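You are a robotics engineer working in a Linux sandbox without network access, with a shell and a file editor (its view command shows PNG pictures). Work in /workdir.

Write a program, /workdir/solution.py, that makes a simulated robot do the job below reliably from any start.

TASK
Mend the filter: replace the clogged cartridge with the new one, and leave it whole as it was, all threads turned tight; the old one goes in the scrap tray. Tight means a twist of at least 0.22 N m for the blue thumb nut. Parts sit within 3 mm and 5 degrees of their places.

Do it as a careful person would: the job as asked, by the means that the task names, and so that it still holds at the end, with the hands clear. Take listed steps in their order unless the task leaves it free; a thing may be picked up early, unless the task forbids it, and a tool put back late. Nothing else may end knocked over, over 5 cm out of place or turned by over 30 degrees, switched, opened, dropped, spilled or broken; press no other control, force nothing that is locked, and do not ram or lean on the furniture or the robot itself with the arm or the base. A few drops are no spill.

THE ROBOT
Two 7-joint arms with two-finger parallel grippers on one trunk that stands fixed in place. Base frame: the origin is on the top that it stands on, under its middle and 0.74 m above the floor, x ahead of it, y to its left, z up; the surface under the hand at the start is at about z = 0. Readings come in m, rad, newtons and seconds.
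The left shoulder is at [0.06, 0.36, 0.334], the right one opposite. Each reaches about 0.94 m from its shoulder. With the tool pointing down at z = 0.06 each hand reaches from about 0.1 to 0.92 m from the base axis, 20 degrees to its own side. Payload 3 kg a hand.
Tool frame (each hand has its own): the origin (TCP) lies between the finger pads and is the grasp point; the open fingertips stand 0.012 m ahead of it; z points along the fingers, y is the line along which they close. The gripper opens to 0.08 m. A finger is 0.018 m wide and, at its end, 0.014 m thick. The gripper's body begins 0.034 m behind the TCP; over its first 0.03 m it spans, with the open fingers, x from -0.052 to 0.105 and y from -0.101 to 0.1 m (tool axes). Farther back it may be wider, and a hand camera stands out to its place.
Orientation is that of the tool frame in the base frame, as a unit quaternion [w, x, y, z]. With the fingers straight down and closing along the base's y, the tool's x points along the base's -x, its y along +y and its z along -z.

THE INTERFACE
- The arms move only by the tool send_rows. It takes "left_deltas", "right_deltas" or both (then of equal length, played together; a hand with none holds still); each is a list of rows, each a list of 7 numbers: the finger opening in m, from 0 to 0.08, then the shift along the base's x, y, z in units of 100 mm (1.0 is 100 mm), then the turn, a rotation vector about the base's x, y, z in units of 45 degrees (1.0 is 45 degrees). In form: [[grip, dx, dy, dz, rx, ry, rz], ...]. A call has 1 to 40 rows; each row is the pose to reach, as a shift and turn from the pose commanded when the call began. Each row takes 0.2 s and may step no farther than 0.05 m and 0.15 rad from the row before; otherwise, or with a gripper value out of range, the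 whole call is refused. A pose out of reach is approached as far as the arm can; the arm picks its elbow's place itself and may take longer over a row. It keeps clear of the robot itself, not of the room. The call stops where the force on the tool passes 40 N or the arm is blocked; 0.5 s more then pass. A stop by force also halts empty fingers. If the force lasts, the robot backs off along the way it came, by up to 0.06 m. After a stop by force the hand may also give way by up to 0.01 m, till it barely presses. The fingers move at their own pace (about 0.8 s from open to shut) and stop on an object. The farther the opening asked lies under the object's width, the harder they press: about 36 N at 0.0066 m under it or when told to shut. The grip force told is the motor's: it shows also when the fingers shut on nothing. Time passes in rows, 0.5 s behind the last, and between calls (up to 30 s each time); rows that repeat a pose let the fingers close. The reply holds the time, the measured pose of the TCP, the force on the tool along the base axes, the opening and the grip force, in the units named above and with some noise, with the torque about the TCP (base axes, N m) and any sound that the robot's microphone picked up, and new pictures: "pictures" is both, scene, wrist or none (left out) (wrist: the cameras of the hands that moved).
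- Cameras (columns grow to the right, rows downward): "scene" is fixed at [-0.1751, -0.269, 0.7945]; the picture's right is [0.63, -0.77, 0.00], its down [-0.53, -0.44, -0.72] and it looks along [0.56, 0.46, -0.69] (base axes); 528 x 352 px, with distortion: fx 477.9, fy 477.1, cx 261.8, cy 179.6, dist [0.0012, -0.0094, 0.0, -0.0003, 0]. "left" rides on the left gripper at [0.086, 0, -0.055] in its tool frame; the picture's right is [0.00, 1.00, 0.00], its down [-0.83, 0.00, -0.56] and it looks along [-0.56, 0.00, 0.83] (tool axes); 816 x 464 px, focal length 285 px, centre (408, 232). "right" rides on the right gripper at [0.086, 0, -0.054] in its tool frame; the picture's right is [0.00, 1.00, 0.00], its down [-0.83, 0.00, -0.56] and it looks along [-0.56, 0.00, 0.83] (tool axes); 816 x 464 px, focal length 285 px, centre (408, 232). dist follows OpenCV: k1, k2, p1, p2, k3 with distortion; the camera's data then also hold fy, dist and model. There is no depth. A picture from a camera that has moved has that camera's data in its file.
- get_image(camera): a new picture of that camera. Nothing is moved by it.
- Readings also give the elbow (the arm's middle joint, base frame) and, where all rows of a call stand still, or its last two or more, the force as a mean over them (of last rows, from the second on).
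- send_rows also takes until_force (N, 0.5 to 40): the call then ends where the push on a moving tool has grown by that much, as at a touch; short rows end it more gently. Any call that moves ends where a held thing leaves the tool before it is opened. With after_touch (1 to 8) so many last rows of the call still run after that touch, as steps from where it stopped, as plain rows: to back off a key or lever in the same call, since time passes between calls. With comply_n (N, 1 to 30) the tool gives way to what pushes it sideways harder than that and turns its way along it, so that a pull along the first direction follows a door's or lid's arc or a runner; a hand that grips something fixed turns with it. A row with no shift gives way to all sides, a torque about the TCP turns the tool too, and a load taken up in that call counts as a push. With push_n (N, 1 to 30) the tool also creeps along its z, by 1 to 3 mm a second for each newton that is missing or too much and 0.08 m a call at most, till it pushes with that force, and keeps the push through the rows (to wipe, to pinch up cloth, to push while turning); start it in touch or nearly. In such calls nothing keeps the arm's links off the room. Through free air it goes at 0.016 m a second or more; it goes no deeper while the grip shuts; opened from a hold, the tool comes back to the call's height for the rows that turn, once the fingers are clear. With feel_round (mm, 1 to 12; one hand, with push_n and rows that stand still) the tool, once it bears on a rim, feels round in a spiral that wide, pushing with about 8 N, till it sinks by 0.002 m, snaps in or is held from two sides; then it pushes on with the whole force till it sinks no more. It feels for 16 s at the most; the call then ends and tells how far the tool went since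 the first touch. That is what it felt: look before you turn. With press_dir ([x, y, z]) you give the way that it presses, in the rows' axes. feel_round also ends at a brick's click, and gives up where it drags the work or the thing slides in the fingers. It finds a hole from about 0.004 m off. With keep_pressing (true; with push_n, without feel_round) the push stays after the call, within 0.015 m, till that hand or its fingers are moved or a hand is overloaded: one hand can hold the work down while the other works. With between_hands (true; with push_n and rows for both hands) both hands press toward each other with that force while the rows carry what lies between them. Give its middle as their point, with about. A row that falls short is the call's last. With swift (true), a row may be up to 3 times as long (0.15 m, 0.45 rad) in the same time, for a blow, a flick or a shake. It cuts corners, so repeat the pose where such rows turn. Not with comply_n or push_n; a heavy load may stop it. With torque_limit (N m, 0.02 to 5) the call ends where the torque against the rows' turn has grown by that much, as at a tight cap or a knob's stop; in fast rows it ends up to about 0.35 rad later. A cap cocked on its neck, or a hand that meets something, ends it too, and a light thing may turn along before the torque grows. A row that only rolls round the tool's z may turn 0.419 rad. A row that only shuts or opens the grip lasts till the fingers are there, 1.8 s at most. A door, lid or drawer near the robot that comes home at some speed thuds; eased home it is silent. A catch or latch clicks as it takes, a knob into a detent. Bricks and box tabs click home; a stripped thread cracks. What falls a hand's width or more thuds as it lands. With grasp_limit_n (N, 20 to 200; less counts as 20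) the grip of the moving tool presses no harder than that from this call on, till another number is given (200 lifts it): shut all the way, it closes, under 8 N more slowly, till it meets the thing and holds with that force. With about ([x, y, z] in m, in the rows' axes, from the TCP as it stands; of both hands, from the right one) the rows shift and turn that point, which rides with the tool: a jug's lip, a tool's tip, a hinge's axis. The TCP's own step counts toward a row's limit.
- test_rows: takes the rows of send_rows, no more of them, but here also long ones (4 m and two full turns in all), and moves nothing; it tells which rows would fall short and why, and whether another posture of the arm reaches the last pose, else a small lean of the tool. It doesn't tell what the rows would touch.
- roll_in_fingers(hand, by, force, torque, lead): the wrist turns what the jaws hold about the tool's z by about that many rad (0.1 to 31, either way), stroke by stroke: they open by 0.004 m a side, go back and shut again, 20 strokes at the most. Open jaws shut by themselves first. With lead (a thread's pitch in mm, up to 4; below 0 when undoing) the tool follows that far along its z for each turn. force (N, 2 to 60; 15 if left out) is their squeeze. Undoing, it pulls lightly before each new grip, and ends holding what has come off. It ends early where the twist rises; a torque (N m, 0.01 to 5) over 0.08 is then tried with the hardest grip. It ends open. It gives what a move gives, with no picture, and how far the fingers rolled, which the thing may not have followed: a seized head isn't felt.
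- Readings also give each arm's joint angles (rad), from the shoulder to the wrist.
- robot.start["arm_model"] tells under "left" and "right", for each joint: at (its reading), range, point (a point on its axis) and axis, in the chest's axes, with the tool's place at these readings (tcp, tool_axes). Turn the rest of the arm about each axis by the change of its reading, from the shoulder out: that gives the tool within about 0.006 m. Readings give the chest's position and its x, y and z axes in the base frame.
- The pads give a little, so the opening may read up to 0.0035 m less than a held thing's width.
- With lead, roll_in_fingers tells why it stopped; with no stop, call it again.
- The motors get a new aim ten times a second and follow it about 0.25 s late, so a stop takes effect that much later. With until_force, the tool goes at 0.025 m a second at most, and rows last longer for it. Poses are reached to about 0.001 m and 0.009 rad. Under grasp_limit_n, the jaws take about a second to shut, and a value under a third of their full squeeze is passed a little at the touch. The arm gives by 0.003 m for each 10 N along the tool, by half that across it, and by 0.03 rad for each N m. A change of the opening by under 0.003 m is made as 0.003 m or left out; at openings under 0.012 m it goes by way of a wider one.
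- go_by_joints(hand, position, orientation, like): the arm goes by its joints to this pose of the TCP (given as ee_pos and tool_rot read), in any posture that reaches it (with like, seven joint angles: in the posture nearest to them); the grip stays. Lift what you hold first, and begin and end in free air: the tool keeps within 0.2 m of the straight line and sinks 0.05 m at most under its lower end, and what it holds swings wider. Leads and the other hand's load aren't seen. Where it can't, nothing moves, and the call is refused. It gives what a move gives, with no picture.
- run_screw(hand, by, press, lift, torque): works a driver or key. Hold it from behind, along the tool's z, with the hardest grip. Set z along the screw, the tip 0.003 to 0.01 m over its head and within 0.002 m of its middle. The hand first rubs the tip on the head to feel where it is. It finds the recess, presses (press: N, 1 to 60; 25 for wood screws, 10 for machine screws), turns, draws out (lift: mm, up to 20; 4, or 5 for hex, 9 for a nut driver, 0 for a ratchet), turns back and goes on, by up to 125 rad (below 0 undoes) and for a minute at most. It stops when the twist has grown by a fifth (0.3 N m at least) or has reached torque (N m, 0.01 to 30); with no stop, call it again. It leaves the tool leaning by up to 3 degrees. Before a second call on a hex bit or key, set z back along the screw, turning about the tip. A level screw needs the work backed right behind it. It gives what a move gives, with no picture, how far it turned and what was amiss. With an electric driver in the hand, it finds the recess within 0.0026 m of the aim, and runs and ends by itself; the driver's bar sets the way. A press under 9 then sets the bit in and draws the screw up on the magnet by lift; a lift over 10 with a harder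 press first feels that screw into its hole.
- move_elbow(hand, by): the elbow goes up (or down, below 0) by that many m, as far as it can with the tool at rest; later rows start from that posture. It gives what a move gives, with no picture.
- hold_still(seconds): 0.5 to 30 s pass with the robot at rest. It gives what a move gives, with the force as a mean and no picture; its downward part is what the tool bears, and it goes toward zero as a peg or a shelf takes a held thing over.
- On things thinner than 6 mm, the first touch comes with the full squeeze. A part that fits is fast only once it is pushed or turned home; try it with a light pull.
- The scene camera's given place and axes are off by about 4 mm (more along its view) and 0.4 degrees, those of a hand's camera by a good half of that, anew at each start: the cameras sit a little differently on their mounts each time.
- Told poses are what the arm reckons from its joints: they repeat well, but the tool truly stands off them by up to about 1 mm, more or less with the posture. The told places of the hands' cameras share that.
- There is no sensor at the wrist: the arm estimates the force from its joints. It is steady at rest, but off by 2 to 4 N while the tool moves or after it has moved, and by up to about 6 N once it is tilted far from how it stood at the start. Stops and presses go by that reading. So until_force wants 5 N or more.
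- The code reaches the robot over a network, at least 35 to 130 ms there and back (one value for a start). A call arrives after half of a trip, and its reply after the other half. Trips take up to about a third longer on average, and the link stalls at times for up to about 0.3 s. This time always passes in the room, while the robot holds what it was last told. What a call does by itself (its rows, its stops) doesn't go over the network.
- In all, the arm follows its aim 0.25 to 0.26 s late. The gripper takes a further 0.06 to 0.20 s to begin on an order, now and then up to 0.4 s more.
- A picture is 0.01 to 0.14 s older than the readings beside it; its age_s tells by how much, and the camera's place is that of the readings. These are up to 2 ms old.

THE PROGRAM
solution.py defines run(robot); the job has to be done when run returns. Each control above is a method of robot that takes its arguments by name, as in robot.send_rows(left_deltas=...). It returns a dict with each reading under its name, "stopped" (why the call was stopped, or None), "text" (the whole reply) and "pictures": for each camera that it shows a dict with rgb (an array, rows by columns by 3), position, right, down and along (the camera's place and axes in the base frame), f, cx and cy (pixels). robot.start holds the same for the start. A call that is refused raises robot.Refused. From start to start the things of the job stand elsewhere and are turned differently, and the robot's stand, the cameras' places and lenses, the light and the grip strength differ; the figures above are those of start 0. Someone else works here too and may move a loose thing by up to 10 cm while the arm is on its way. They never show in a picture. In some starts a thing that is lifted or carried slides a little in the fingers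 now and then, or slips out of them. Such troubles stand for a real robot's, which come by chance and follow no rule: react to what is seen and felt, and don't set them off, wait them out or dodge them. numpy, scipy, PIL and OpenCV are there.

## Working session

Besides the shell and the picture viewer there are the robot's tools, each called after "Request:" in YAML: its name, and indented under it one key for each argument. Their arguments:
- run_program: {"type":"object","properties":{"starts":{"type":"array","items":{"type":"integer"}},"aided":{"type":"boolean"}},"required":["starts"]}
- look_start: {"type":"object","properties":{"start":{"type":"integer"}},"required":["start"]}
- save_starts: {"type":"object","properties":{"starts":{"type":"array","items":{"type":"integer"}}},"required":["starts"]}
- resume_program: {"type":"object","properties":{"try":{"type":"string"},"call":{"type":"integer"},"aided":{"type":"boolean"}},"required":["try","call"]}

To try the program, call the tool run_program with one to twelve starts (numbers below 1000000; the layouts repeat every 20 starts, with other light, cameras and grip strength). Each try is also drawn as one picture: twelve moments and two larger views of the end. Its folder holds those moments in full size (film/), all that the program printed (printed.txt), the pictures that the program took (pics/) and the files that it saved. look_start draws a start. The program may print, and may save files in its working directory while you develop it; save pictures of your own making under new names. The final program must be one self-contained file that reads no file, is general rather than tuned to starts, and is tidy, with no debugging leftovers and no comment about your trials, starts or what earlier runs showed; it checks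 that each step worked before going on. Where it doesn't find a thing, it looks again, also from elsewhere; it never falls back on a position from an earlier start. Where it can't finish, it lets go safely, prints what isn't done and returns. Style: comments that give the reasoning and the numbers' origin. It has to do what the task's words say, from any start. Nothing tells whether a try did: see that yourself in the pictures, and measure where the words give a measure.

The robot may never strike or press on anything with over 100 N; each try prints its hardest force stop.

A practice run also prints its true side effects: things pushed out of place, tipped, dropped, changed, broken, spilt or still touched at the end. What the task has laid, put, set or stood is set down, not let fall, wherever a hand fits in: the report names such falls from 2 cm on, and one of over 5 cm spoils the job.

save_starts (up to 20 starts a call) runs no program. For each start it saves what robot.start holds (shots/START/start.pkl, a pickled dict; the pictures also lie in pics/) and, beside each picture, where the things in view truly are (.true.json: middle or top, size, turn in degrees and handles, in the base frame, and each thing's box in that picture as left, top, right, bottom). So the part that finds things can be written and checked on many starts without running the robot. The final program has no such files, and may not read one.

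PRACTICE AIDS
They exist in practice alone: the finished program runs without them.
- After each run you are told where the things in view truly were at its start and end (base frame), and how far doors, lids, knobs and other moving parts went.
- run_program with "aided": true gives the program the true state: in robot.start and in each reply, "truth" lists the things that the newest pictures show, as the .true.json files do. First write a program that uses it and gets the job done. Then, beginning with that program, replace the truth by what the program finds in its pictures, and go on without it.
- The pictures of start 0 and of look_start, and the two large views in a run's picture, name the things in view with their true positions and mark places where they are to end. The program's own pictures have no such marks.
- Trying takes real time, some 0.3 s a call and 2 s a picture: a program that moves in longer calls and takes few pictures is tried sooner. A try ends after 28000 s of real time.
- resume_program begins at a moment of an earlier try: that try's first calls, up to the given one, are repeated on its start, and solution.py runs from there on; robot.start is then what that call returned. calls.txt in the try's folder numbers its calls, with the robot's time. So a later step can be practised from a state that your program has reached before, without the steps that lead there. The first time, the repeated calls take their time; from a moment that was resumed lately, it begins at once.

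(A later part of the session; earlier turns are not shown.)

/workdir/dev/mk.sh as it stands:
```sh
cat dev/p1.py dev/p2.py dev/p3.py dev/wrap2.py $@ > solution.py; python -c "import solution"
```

```bash
cd /workdir; sed -n 330,700p dev/p3.py; cat dev/wrap2.py
```

```text
        hand, arm, bench = self.hand, self.arm, self.bench
        if hand.part and arm.opening < .02:
            self.missing[hand.part] = hand.pose()
            hand.part = hand.hold = None
        if hand.part:
            self.set_down()
        if arm.grip < .02:
            arm.jaws(max(arm.opening + .012, .03))
        self.eyes.find_head(self.eyes.look_at(bench.head, .26))
        self.eyes.find_tray(self.eyes.look_at(bench.tray, .26))
        for part in [part for part in bench.poses if part not in bench.stack]:
            self.look_over(part)
        self.doubt = False

    def look_over(self, part):
        """Check that a loose part is where it was; else it counts as missing."""
        last = self.bench.poses.pop(part)
        pose = track(part, [self.eyes.look_at(last)], last)
        if pose is None:
            self.missing[part] = last
        else:
            self.bench.poses[part] = pose

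    def find_missing(self):
        for part, last in list(self.missing.items()):
            self.eyes.search(part, last)
            if part in self.bench.poses:
                del self.missing[part]
        if self.missing:
            raise Lost(' and the '.join(part.name for part in self.missing))

    # ------------------------------------------------------------ picking up and setting down
    def choose_grasp(self, part, *uses):
        """The best grip that serves the first use that any grip serves. A use judges a hold."""
        options = grasps(self.bench, part, self.bench.obstacles([part]))
        for use in uses:
            unfit = set()
            for plan, hold in options:
                kind = tuple(hold.round(2))    # many grips differ only by a turn about the part's axis
                if kind not in unfit and use(hold):
                    return plan, use
                unfit.add(kind)
        return None, None

    def pick(self, part, plan):
        """Grip a part and lift it, checking on the way down that it is still there."""
        hand, arm, bench, eyes = self.hand, self.arm, self.bench, self.eyes
        pose = track(part, [eyes.look_at(bench.poses[part], yaw=tool_angles(plan.axes)[0])], bench.poses[part])
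        if pose is None or end_shift(part, pose, bench.poses[part]) > .005:
            raise Setback(f'the {part.name} is no longer where it was')
        tcp = plan.tcp + (pose[:3] - bench.poses[part][:3]) * [1, 1, 0]
        pose[2] = bench.poses[part][2]
        bench.poses[part] = pose
        hand.travel(Plan(tcp, plan.axes))
        arm.jaws(gape(part))
        for height, least in ((.04, SEEN), (0, .2)):    # from very near, the dome's outline is faint
            arm.lower(tcp + height * UP)
            found = track(part, [eyes.look()], pose, least)
            if found is None or np.hypot(*(found - pose)[:2]) > .003:
                raise Setback(f'the {part.name} is no longer where it was')
        arm.jaws(0.)
        if abs(arm.opening - 2 * part.radius + .002) > .0045:    # the pads give by up to 3.5 mm
            raise Setback(f'the fingers did not close round the {part.name}')
        self.lift(part, pose)

    def lift(self, part, pose):
        hand, arm, bench = self.hand, self.arm, self.bench
        hold = in_tool(pose, arm.tcp, arm.axes) * [1, 0, 1, 1, 0, 1]    # the fingers centre and square it
        if part not in (DOME, NUT) and hold[5] > 0:
            hold[3:] *= -1
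        hand.part, hand.hold = part, np.r_[hold[:3], unit(hold[3:])]
        del bench.poses[part]
        if part in bench.stack:
            bench.stack.remove(part)
        arm.rise(arm.aim[2] + .01, step=.004)
        arm.rise(hand.clear_height(arm.aim_axes), step=.02)

    def set_down(self, into_tray=False, keep_clear=()):
        """Set the held part down, upright if the hold allows it, and let go only at the touch."""
        hand, arm, bench, part = self.hand, self.arm, self.bench, self.hand.part
        if arm.aim[2] < hand.clear_height(arm.aim_axes) - .005:
            arm.rise(hand.clear_height(arm.aim_axes), step=.01)
        choices = [(into_tray, lying, keep) for keep in (keep_clear, ()) for lying in (False, True)]
        for _ in range(3):
            plans = (placement(bench, part, hand.hold, *choice) for choice in choices + [(False,) * 2, (False, True)])
            plan = next((plan for plan in plans if plan), None)
            if plan is None:
                raise Setback(f'there is no room for the {part.name}')
            hand.travel(plan)
            before = hand.hold
            self.eyes.check_hold()
            if end_shift(part, hand.hold, before) < .004:
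                break
        level = bench.level(in_base(hand.hold, *plan)[:2])
        tcp = plan.tcp + UP * (level - hull(part, in_base(hand.hold, *plan))[:, 2].min())
        arm.lower(tcp + .01 * UP)
        if not arm.move(tcp - .008 * UP, step=.002, until_force=6) or abs(hand.foot_height() - level) > .005:
            raise Setback(f'the {part.name} did not come to rest where it should')
        pose = hand.let_go()
        axis = np.round(pose[3:]) if abs(pose[5]) > .9 else unit(pose[3:] * [1, 1, 0])
        bench.poses[part] = np.r_[pose[:2], level + (part.height / 2 if axis[2] else part.radius), axis]
        self.look_over(part)

    def bring_within_grip(self, part):
        """A part can't be gripped as it is needed: stand it up, lay it elsewhere or clear round it."""
        bench = self.bench
        plan, _ = self.choose_grasp(part, lambda hold: placement(bench.without(part), part, hold),
                                    lambda hold: placement(bench.without(part), part, hold, lying=True))
        if plan:
            self.pick(part, plan)
            return self.set_down()
        for other in [other for other in bench.poses if other is not part and other not in bench.stack]:
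            freed = grasps(bench, part, bench.obstacles([part, other]))
            plan, _ = self.choose_grasp(other, lambda hold: placement(bench.without(other), other, hold))
            if freed and plan:
                self.pick(other, plan)
                return self.set_down(keep_clear=[footprint(freed[0][0])])
        raise Lost(part.name)

    # ------------------------------------------------------------ taking the filter apart
    def take_off(self, part):
        """Take the top part off the rod and stand it on the board."""
        if part is OLD:
            return self.scrap()
        keep_clear = []
        if part is NUT:
            self.unscrew()
        else:
            plan, _ = self.choose_grasp(part, fits_over_rod)
            if plan is None:
                raise Lost(part.name)
            self.pick(part, plan)
        if part is DOME and self.sound == 0:    # the tall dome must leave the hand room for the flat plate
            spot = placement(self.bench, PLATE, np.r_[0, 0, PLATE.height / 2 + PLATE.grip, -UP])
            keep_clear = [footprint(spot)] if spot else []
        self.set_down(keep_clear=keep_clear)

    def scrap(self):
        bench = self.bench
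        self.eyes.find_tray(self.eyes.look_at(bench.tray, .26))
        plan, _ = self.choose_grasp(OLD, lambda hold: placement(bench.without(OLD), OLD, hold, True),
                                    lambda hold: placement(bench.without(OLD), OLD, hold, True, True))
        if plan is None:
            return self.bring_within_grip(OLD)
        self.pick(OLD, plan)
        self.set_down(into_tray=True)

    def reach_nut(self, wrist):
        """Bring the open fingers round the nut on the rod, with the wrist at that angle. Returns its pose."""
        arm, bench, eyes = self.arm, self.bench, self.eyes
        view = eyes.look_at(bench.head, .215, bearing(bench.head) - wrist)
        eyes.find_head(view)
        pose = eyes.on_rod(NUT, view)
        if pose is None:
            bench.stack.remove(NUT)
            self.missing[NUT] = bench.poses.pop(NUT)
            raise Setback('the thumb nut is not on the rod')
        pose[:2] = bench.head[:2]
        tcp = pose[:3] + (NUT.height / 2 + NUT.grip) * UP
        arm.roll(arm.wrist - wrist)
        arm.go(np.r_[tcp[:2], arm.aim[2]])
        arm.jaws(.05)
        arm.lower(tcp)
        arm.settle(tcp, tool_axes(tool_angles(arm.axes)[0]))
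        if track(NUT, [eyes.look()], pose) is None:
            raise Setback('the thumb nut is no longer where it was')
        return pose

    def unscrew(self):
        """Undo the nut stroke by stroke, following its thread, and lift it off once it is free."""
        arm = self.arm
        pose = self.reach_nut(WRIST_STOPS[1] - .28)
        below_tcp = arm.tcp[2] - pose[2]
        for _ in range(12):
            arm.jaws(0.)
            arm.roll(STROKE, STROKE_RISE)
            if arm.aim[2] - below_tcp - NUT.height / 2 > THREAD_START - .0007:
                # A pull of 3 mm takes 10 N while the thread still holds.
                arm.rise(arm.aim[2] + .003, rest=1)
                if arm.force[2] > -5:
                    return self.lift(NUT, np.r_[arm.tcp - below_tcp * UP, UP])
                arm.rise(arm.aim[2] - .003)
            arm.jaws(.046)
            arm.roll(-STROKE)
        raise Setback('the thumb nut does not come off')

    # ------------------------------------------------------------ building it up again
    def put_on(self, part):
        hand, arm, bench = self.hand, self.arm, self.bench
        plan, _ = self.choose_grasp(part, fits_over_rod)
        if plan is None:
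            return self.bring_within_grip(part)
        self.pick(part, plan)
        for _ in range(2):
            if self.thread_on(part):
                bench.stack.append(part)
                bench.poses[part] = np.r_[hand.let_go()[:3], UP]
                return
        raise Setback(f'the {part.name} does not go down the rod')

    def thread_on(self, part):
        """Lower the held part over the rod. Returns whether it got all the way down."""
        hand, arm, bench = self.hand, self.arm, self.bench
        yaws = bearing(bench.head) + np.radians([-45, 0, 45, 90, 135, 180, -90])

        def over_rod(foot, yaw, shift=np.zeros(3), lean=np.zeros(3)):
            axis = unit(UP + lean)
            return hand.carrying(np.r_[bench.head[:2], foot] + shift + axis * part.height / 2, axis, yaw)

        def usable(yaw):
            plan = over_rod(part.seat, yaw)
            return bench.room(plan.tcp[None], plan.axes[None], gape(part), bench.obstacles(at_rod=True))[0] > 0

        yaw = next((yaw for yaw in yaws if usable(yaw)), yaws[0])
        hand.travel(over_rod(ROD_TOP + .015, yaw))
        place, quality = refine([self.eyes.check_hold()], self.eyes.head_as_seen(), bench.head, (.002, .002, .02))
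        if quality < SEEN or not fits_over_rod(hand.hold):
            raise Setback(f'the filter has moved, or the {part.name} has turned in the fingers')
        bench.move_head(place)
        # The tight places: the rod's tip for the flat parts, the last 25 mm for the long ones.
        long = part.height > .05
        near = part.seat + .028 if long else ROD_TOP + .004
        seat = THREAD_START if part is NUT else part.seat
        arm.go(*over_rod(ROD_TOP + .008, yaw), step=.005)
        arm.lower(over_rod(near, yaw).tcp)
        arm.settle(*over_rod(near, yaw))
        return self.peck(part, seat) if long else self.feel(seat)

    def sink(self, seat):
        """Go down gently to the touch. Returns how far the held part's foot is still above its seat."""
        gap = self.hand.foot_height() - seat
        self.arm.move(self.arm.aim - (gap + .004) * UP, step=.0015, until_force=6)
        return self.hand.foot_height() - seat

    def feel(self, seat):
        """A flat part finds the rod's tip, and the step under its thread, by feeling round."""
        for _ in range(4):
            if self.sink(seat) < .0015:
                return True
            self.arm.send(np.zeros((3, 3)), np.zeros((3, 3)), push_n=6, feel_round=3, press_dir=[0, 0, -1])
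        return self.sink(seat) < .0015

    def peck(self, part, seat):
        """A long part would swing in the fingers if it were rubbed round. It is lifted off
        where it catches, and tried again a little to the side."""
        hand, arm = self.hand, self.arm
        rings = [radius * plan_axes(np.arange(count) * 2 * np.pi / count + radius * 1e3)[0]
                 for radius, count in ((.0011, 6), (.0022, 9))]
        gap = self.sink(seat)
        for _ in range(3):    # the dome can catch at the rod's tip, the cup's rim and the rod's step
            if gap < .0015:
                return True
            caught, start = gap, Plan(arm.aim + .002 * UP, arm.aim_axes)
            # At the cup's rim the dome's top is on the rod already: only its foot may go sideways.
            at_rim = part is DOME and .004 < gap < .012
            top = in_base(hand.hold, *start)[:3] + part.height / 2 * UP
            for shift in np.vstack(rings):
                swing = Rotation.from_rotvec(np.cross(shift, UP) / part.height * at_rim).as_matrix()
                tcp = top + swing @ (start.tcp - top) if at_rim else start.tcp + shift
                arm.go(arm.aim + .002 * UP)
                arm.go(tcp, swing @ start.axes)
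                gap = self.sink(seat)
                if gap < caught - .0015 or gap < .0015:
                    break
            else:
                break
        return gap < .0035    # so near its seat, the look that follows decides

    def finish(self, part):
        """Make sure that the part on top of the rod sits right; the nut is screwed tight first."""
        bench, eyes = self.bench, self.eyes
        if part is NUT:
            self.screw_down()
        view = eyes.look_at(bench.head, .215)
        eyes.find_head(view)
        pose = eyes.on_rod(part, view)
        if pose is None:
            bench.stack.remove(part)
            self.missing[part] = bench.poses.pop(part)
            raise Setback(f'the {part.name} is not on the rod')
        bench.poses[part] = pose
        high = pose[2] - part.height / 2 - part.seat
        if high > .002:
            print(f'The {part.name} sits {high * 1000:.1f} mm too high; it comes off again.')
            self.sound -= part is NUT    # the dome under it is in doubt too
        return high <= .002

    def screw_down(self):
        arm = self.arm
        pose = self.reach_nut(WRIST_STOPS[0] + .3)
        foot = pose[2] - NUT.height / 2
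        for _ in range(14):
            arm.jaws(0.)
            # The torque stop comes late in fast strokes, so the last 2 mm are turned at half speed.
            rise = -STROKE_RISE if foot > NUT.seat - .0005 else 0.
            if arm.roll(-STROKE, rise, pace=.41 if foot > NUT.seat + .0028 else .2, torque_limit=.3):
                break
            foot += rise
            arm.jaws(.046)
            arm.roll(STROKE)
        else:
            raise Setback('the thumb nut does not draw tight')
        # Then in small steps, each read at rest: from the arm's estimate of the torque, and from
        # how far it lags behind its aim, which is 0.03 rad for each N m.
        arm.jaws(.046)
        arm.roll(arm.wrist + 1.)
        arm.jaws(0.)
        last = 0
        for _ in range(30):
            arm.roll(-np.radians(4))
            lag = Rotation.from_matrix(arm.axes @ arm.aim_axes.T).as_rotvec()[2]
            twist = (lag / .03 + arm.torque[2]) / 2
            if min(twist, last) > TIGHT or twist > .65:
                arm.jaws(.046)
                return print(f'The thumb nut is tight, at about {twist:.2f} N m.')
            last = twist
        raise Setback('the thumb nut does not draw tight')

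    def leave(self):
        """End with empty hands, clear of the work."""
        if self.hand.part and self.arm.opening > .02:
            self.set_down()
        self.hand.part = None
        if self.arm.grip < .02:
            self.arm.jaws(self.arm.opening + .012)
        self.arm.rise(max(self.arm.aim[2], .3), step=.02)


class Lost(Exception):
    """A part can't be found or reached."""


def fits_over_rod(hold):
    """Whether a part that is held so can go on the rod with the tool tilted by 31 degrees at the most."""
    return abs(upright_tilt(hold)) < np.radians(31)


def run(robot):
    job = Job(robot)
    try:
        done = job.run()
    except Lost as what:
        print(f'The {what} cannot be found or reached.')
        done = False
    try:
        job.leave()
    except Setback as why:
        print(f'The hand could not get clear: {why}.')
    if done:
        print('The filter is mended, and the clogged cartridge is in the tray.')
    else:
        undone = [f'fitting the {part.name}' for part in WHOLE[job.sound:]]
        undone += [] if job.bench.in_tray(OLD) else ['scrapping the clogged cartridge']
        print('Not done:', ', '.join(undone))


# ---- development wrapper (never part of the final file) ----
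import pickle as _pk, time as _tm, traceback as _tb, sys as _sys, builtins as _b
_run = run
_T0 = _tm.time()
DEV = {'truth': {}, 'n': 0, 'state': {}, 'log': None, 'calls': 0, 'job': None}
_SHORT = {'blue thumb nut': 'nut', 'filter dome': 'dome', 'pressure plate': 'plate', 'clogged cartridge': 'old', 'new cartridge': 'new', 'filter head': 'head', 'scrap tray': 'tray', 'filter board': 'board'}
def LOG(*a):
    if DEV['log'] is None: DEV['log'] = open('log.txt', 'w')
    _b.print(*a, file=DEV['log'], flush=True)
def print(*a):
    LOG('PRINT', *a); _b.print(f"#{DEV['calls']}", *a)
def _who(depth):
    fr = _sys._getframe(depth); who = []
    while fr and fr.f_code.co_name not in ('run', 'step'):
        who.append(fr.f_code.co_name); fr = fr.f_back
    return who
_refine = refine
def refine(views, model, guess, spread, *a, **k):
    x, q = _refine(views, model, guess, spread, *a, **k); w = _who(2)
    if w and w[0] not in ('<listcomp>', 'best_fit', 'candidates'):
        LOG(f"      fit {'<'.join(w[:3])} q={q:.2f} x={np.round(x[:3] * 1000, 1).tolist()} {np.round(x[3:], 3).tolist()} d={np.round((x - guess)[:3] * 1000, 1).tolist()}")
    return x, q
_best = best_fit
def best_fit(views, model, guesses, spread):
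    x, q = _best(views, model, guesses, spread)
    if x is not None: LOG(f"      best {'<'.join(_who(2)[:3])} q={q:.2f} x={np.round(x[:3] * 1000, 1).tolist()} {np.round(x[3:], 3).tolist()} d={np.round((x - guesses[0])[:3] * 1000, 1).tolist()}")
    return x, q
_init = Job.__init__
def _init2(self, robot): _init(self, robot); DEV['job'] = self
Job.__init__ = _init2
def _snapshot():
    j = DEV['job']
    if j is None: return None
    b = j.bench
    return dict(board=b.board, tray=b.tray, head=b.head, stack=[p.name for p in b.stack], poses={p.name: v.copy() for p, v in b.poses.items()}, mount=j.eyes.mount, held=j.hand.part and j.hand.part.name, hold=j.hand.hold, sound=j.sound, missing={p.name: v for p, v in j.missing.items()}, grip=j.arm.grip)
class _Spy:
    def __init__(s, robot):
        s.r = robot; s.start = robot.start; s.Refused = robot.Refused; s.told = {}
        s.eat(robot.start)
    def eat(s, r):
        DEV['state'].update({k: v for k, v in r.items() if k not in ('pictures', 'arm_model', 'truth')})
        out = []
        for t in r.get('truth', []) or []:
            n = _SHORT.get(t['name'])
            if n and 'centre' in t:
                DEV['truth'][n] = t
                o = s.told.get(n)
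                if o is not None and (np.abs(np.array(o['centre']) - t['centre']).max() > .0015 or abs(o['tilt'] - t['tilt']) > 1.5 or (n in ('head', 'tray') and abs(o['yaw'] - t['yaw']) > 1.5)):
                    out.append(f"{n}={t['centre']} tilt {t['tilt']} yaw {t['yaw']}"); s.told[n] = t
                elif o is None: s.told[n] = t
        return out
    def __getattr__(s, name):
        f = getattr(s.r, name)
        def call(**kw):
            who = [w for w in _who(2) if w not in ('send', 'move', 'look')]
            try: r = f(**kw)
            except s.Refused as e:
                print('   REFUSED', name, e); raise
            DEV['calls'] += 1
            ch = s.eat(r); S = DEV['state']
            if name == 'get_image':
                DEV['n'] += 1; cam = kw['camera']
                _pk.dump({'pic': r['pictures'][cam], 'r': dict(S), 'truth': dict(DEV['truth']), 'cam': cam, 'call': DEV['calls'], 'job': _snapshot()}, open(f"shot_{DEV['n']:03d}_{'-'.join(who[:3])}.pkl", 'wb'))
                LOG(f"  #{DEV['calls']} shot {DEV['n']} {'<'.join(who[:4])}", *(['||'] + ch if ch else []))
                return r
            h = 'left' if 'left_deltas' in kw or kw.get('hand') == 'left' else 'right'
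            ex = [l.split('; the commanded')[0] for l in r['text'].split('\n') if not l.startswith(('left_', 'right_', 'chest', 't:', 'stops so far', 'left joints', 'right joints'))]
            q = S[h + '_joint angles']
            LOG(f"  #{DEV['calls']} t={S['t']:.0f}/{_tm.time() - _T0:.0f} {h[0]} {'<'.join(who[:4])} p={np.round(np.array(S[h + '_ee_pos']) * 1000, 1).tolist()} F={[float(f) for f in S[h + '_contact_force']]} Tz={S[h + '_torque'][2]} w={S[h + '_gripper_width']} q4={q[3]:.2f} q7={q[6]:.2f}", *ex, *(['||'] + ch if ch else []))
            return r
        return call
def run(robot):
    try: _run(_Spy(robot))
    except Exception: print('CRASH', _tb.format_exc()[-900:])
    _b.print(f"t={DEV['state']['t']:.0f} real={_tm.time() - _T0:.0f} calls={DEV['calls']}")
```

```bash
cd /workdir; sh dev/mk.sh; ls runs; nproc; free -g
```

```text
002_start0
003_start0
004_start8
005_start2
006_start2
007_start1
008_start1
009_start1
010_start0
010_start7
011_start10
011_start11
011_start13
011_start3
011_start4
011_start5
011_start6
011_start9
012_start2
012_start6
013_start6
2
               total        used        free      shared  buff/cache   available
Mem:               3           0           3           0           0           3
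Swap:              0           0           0
```

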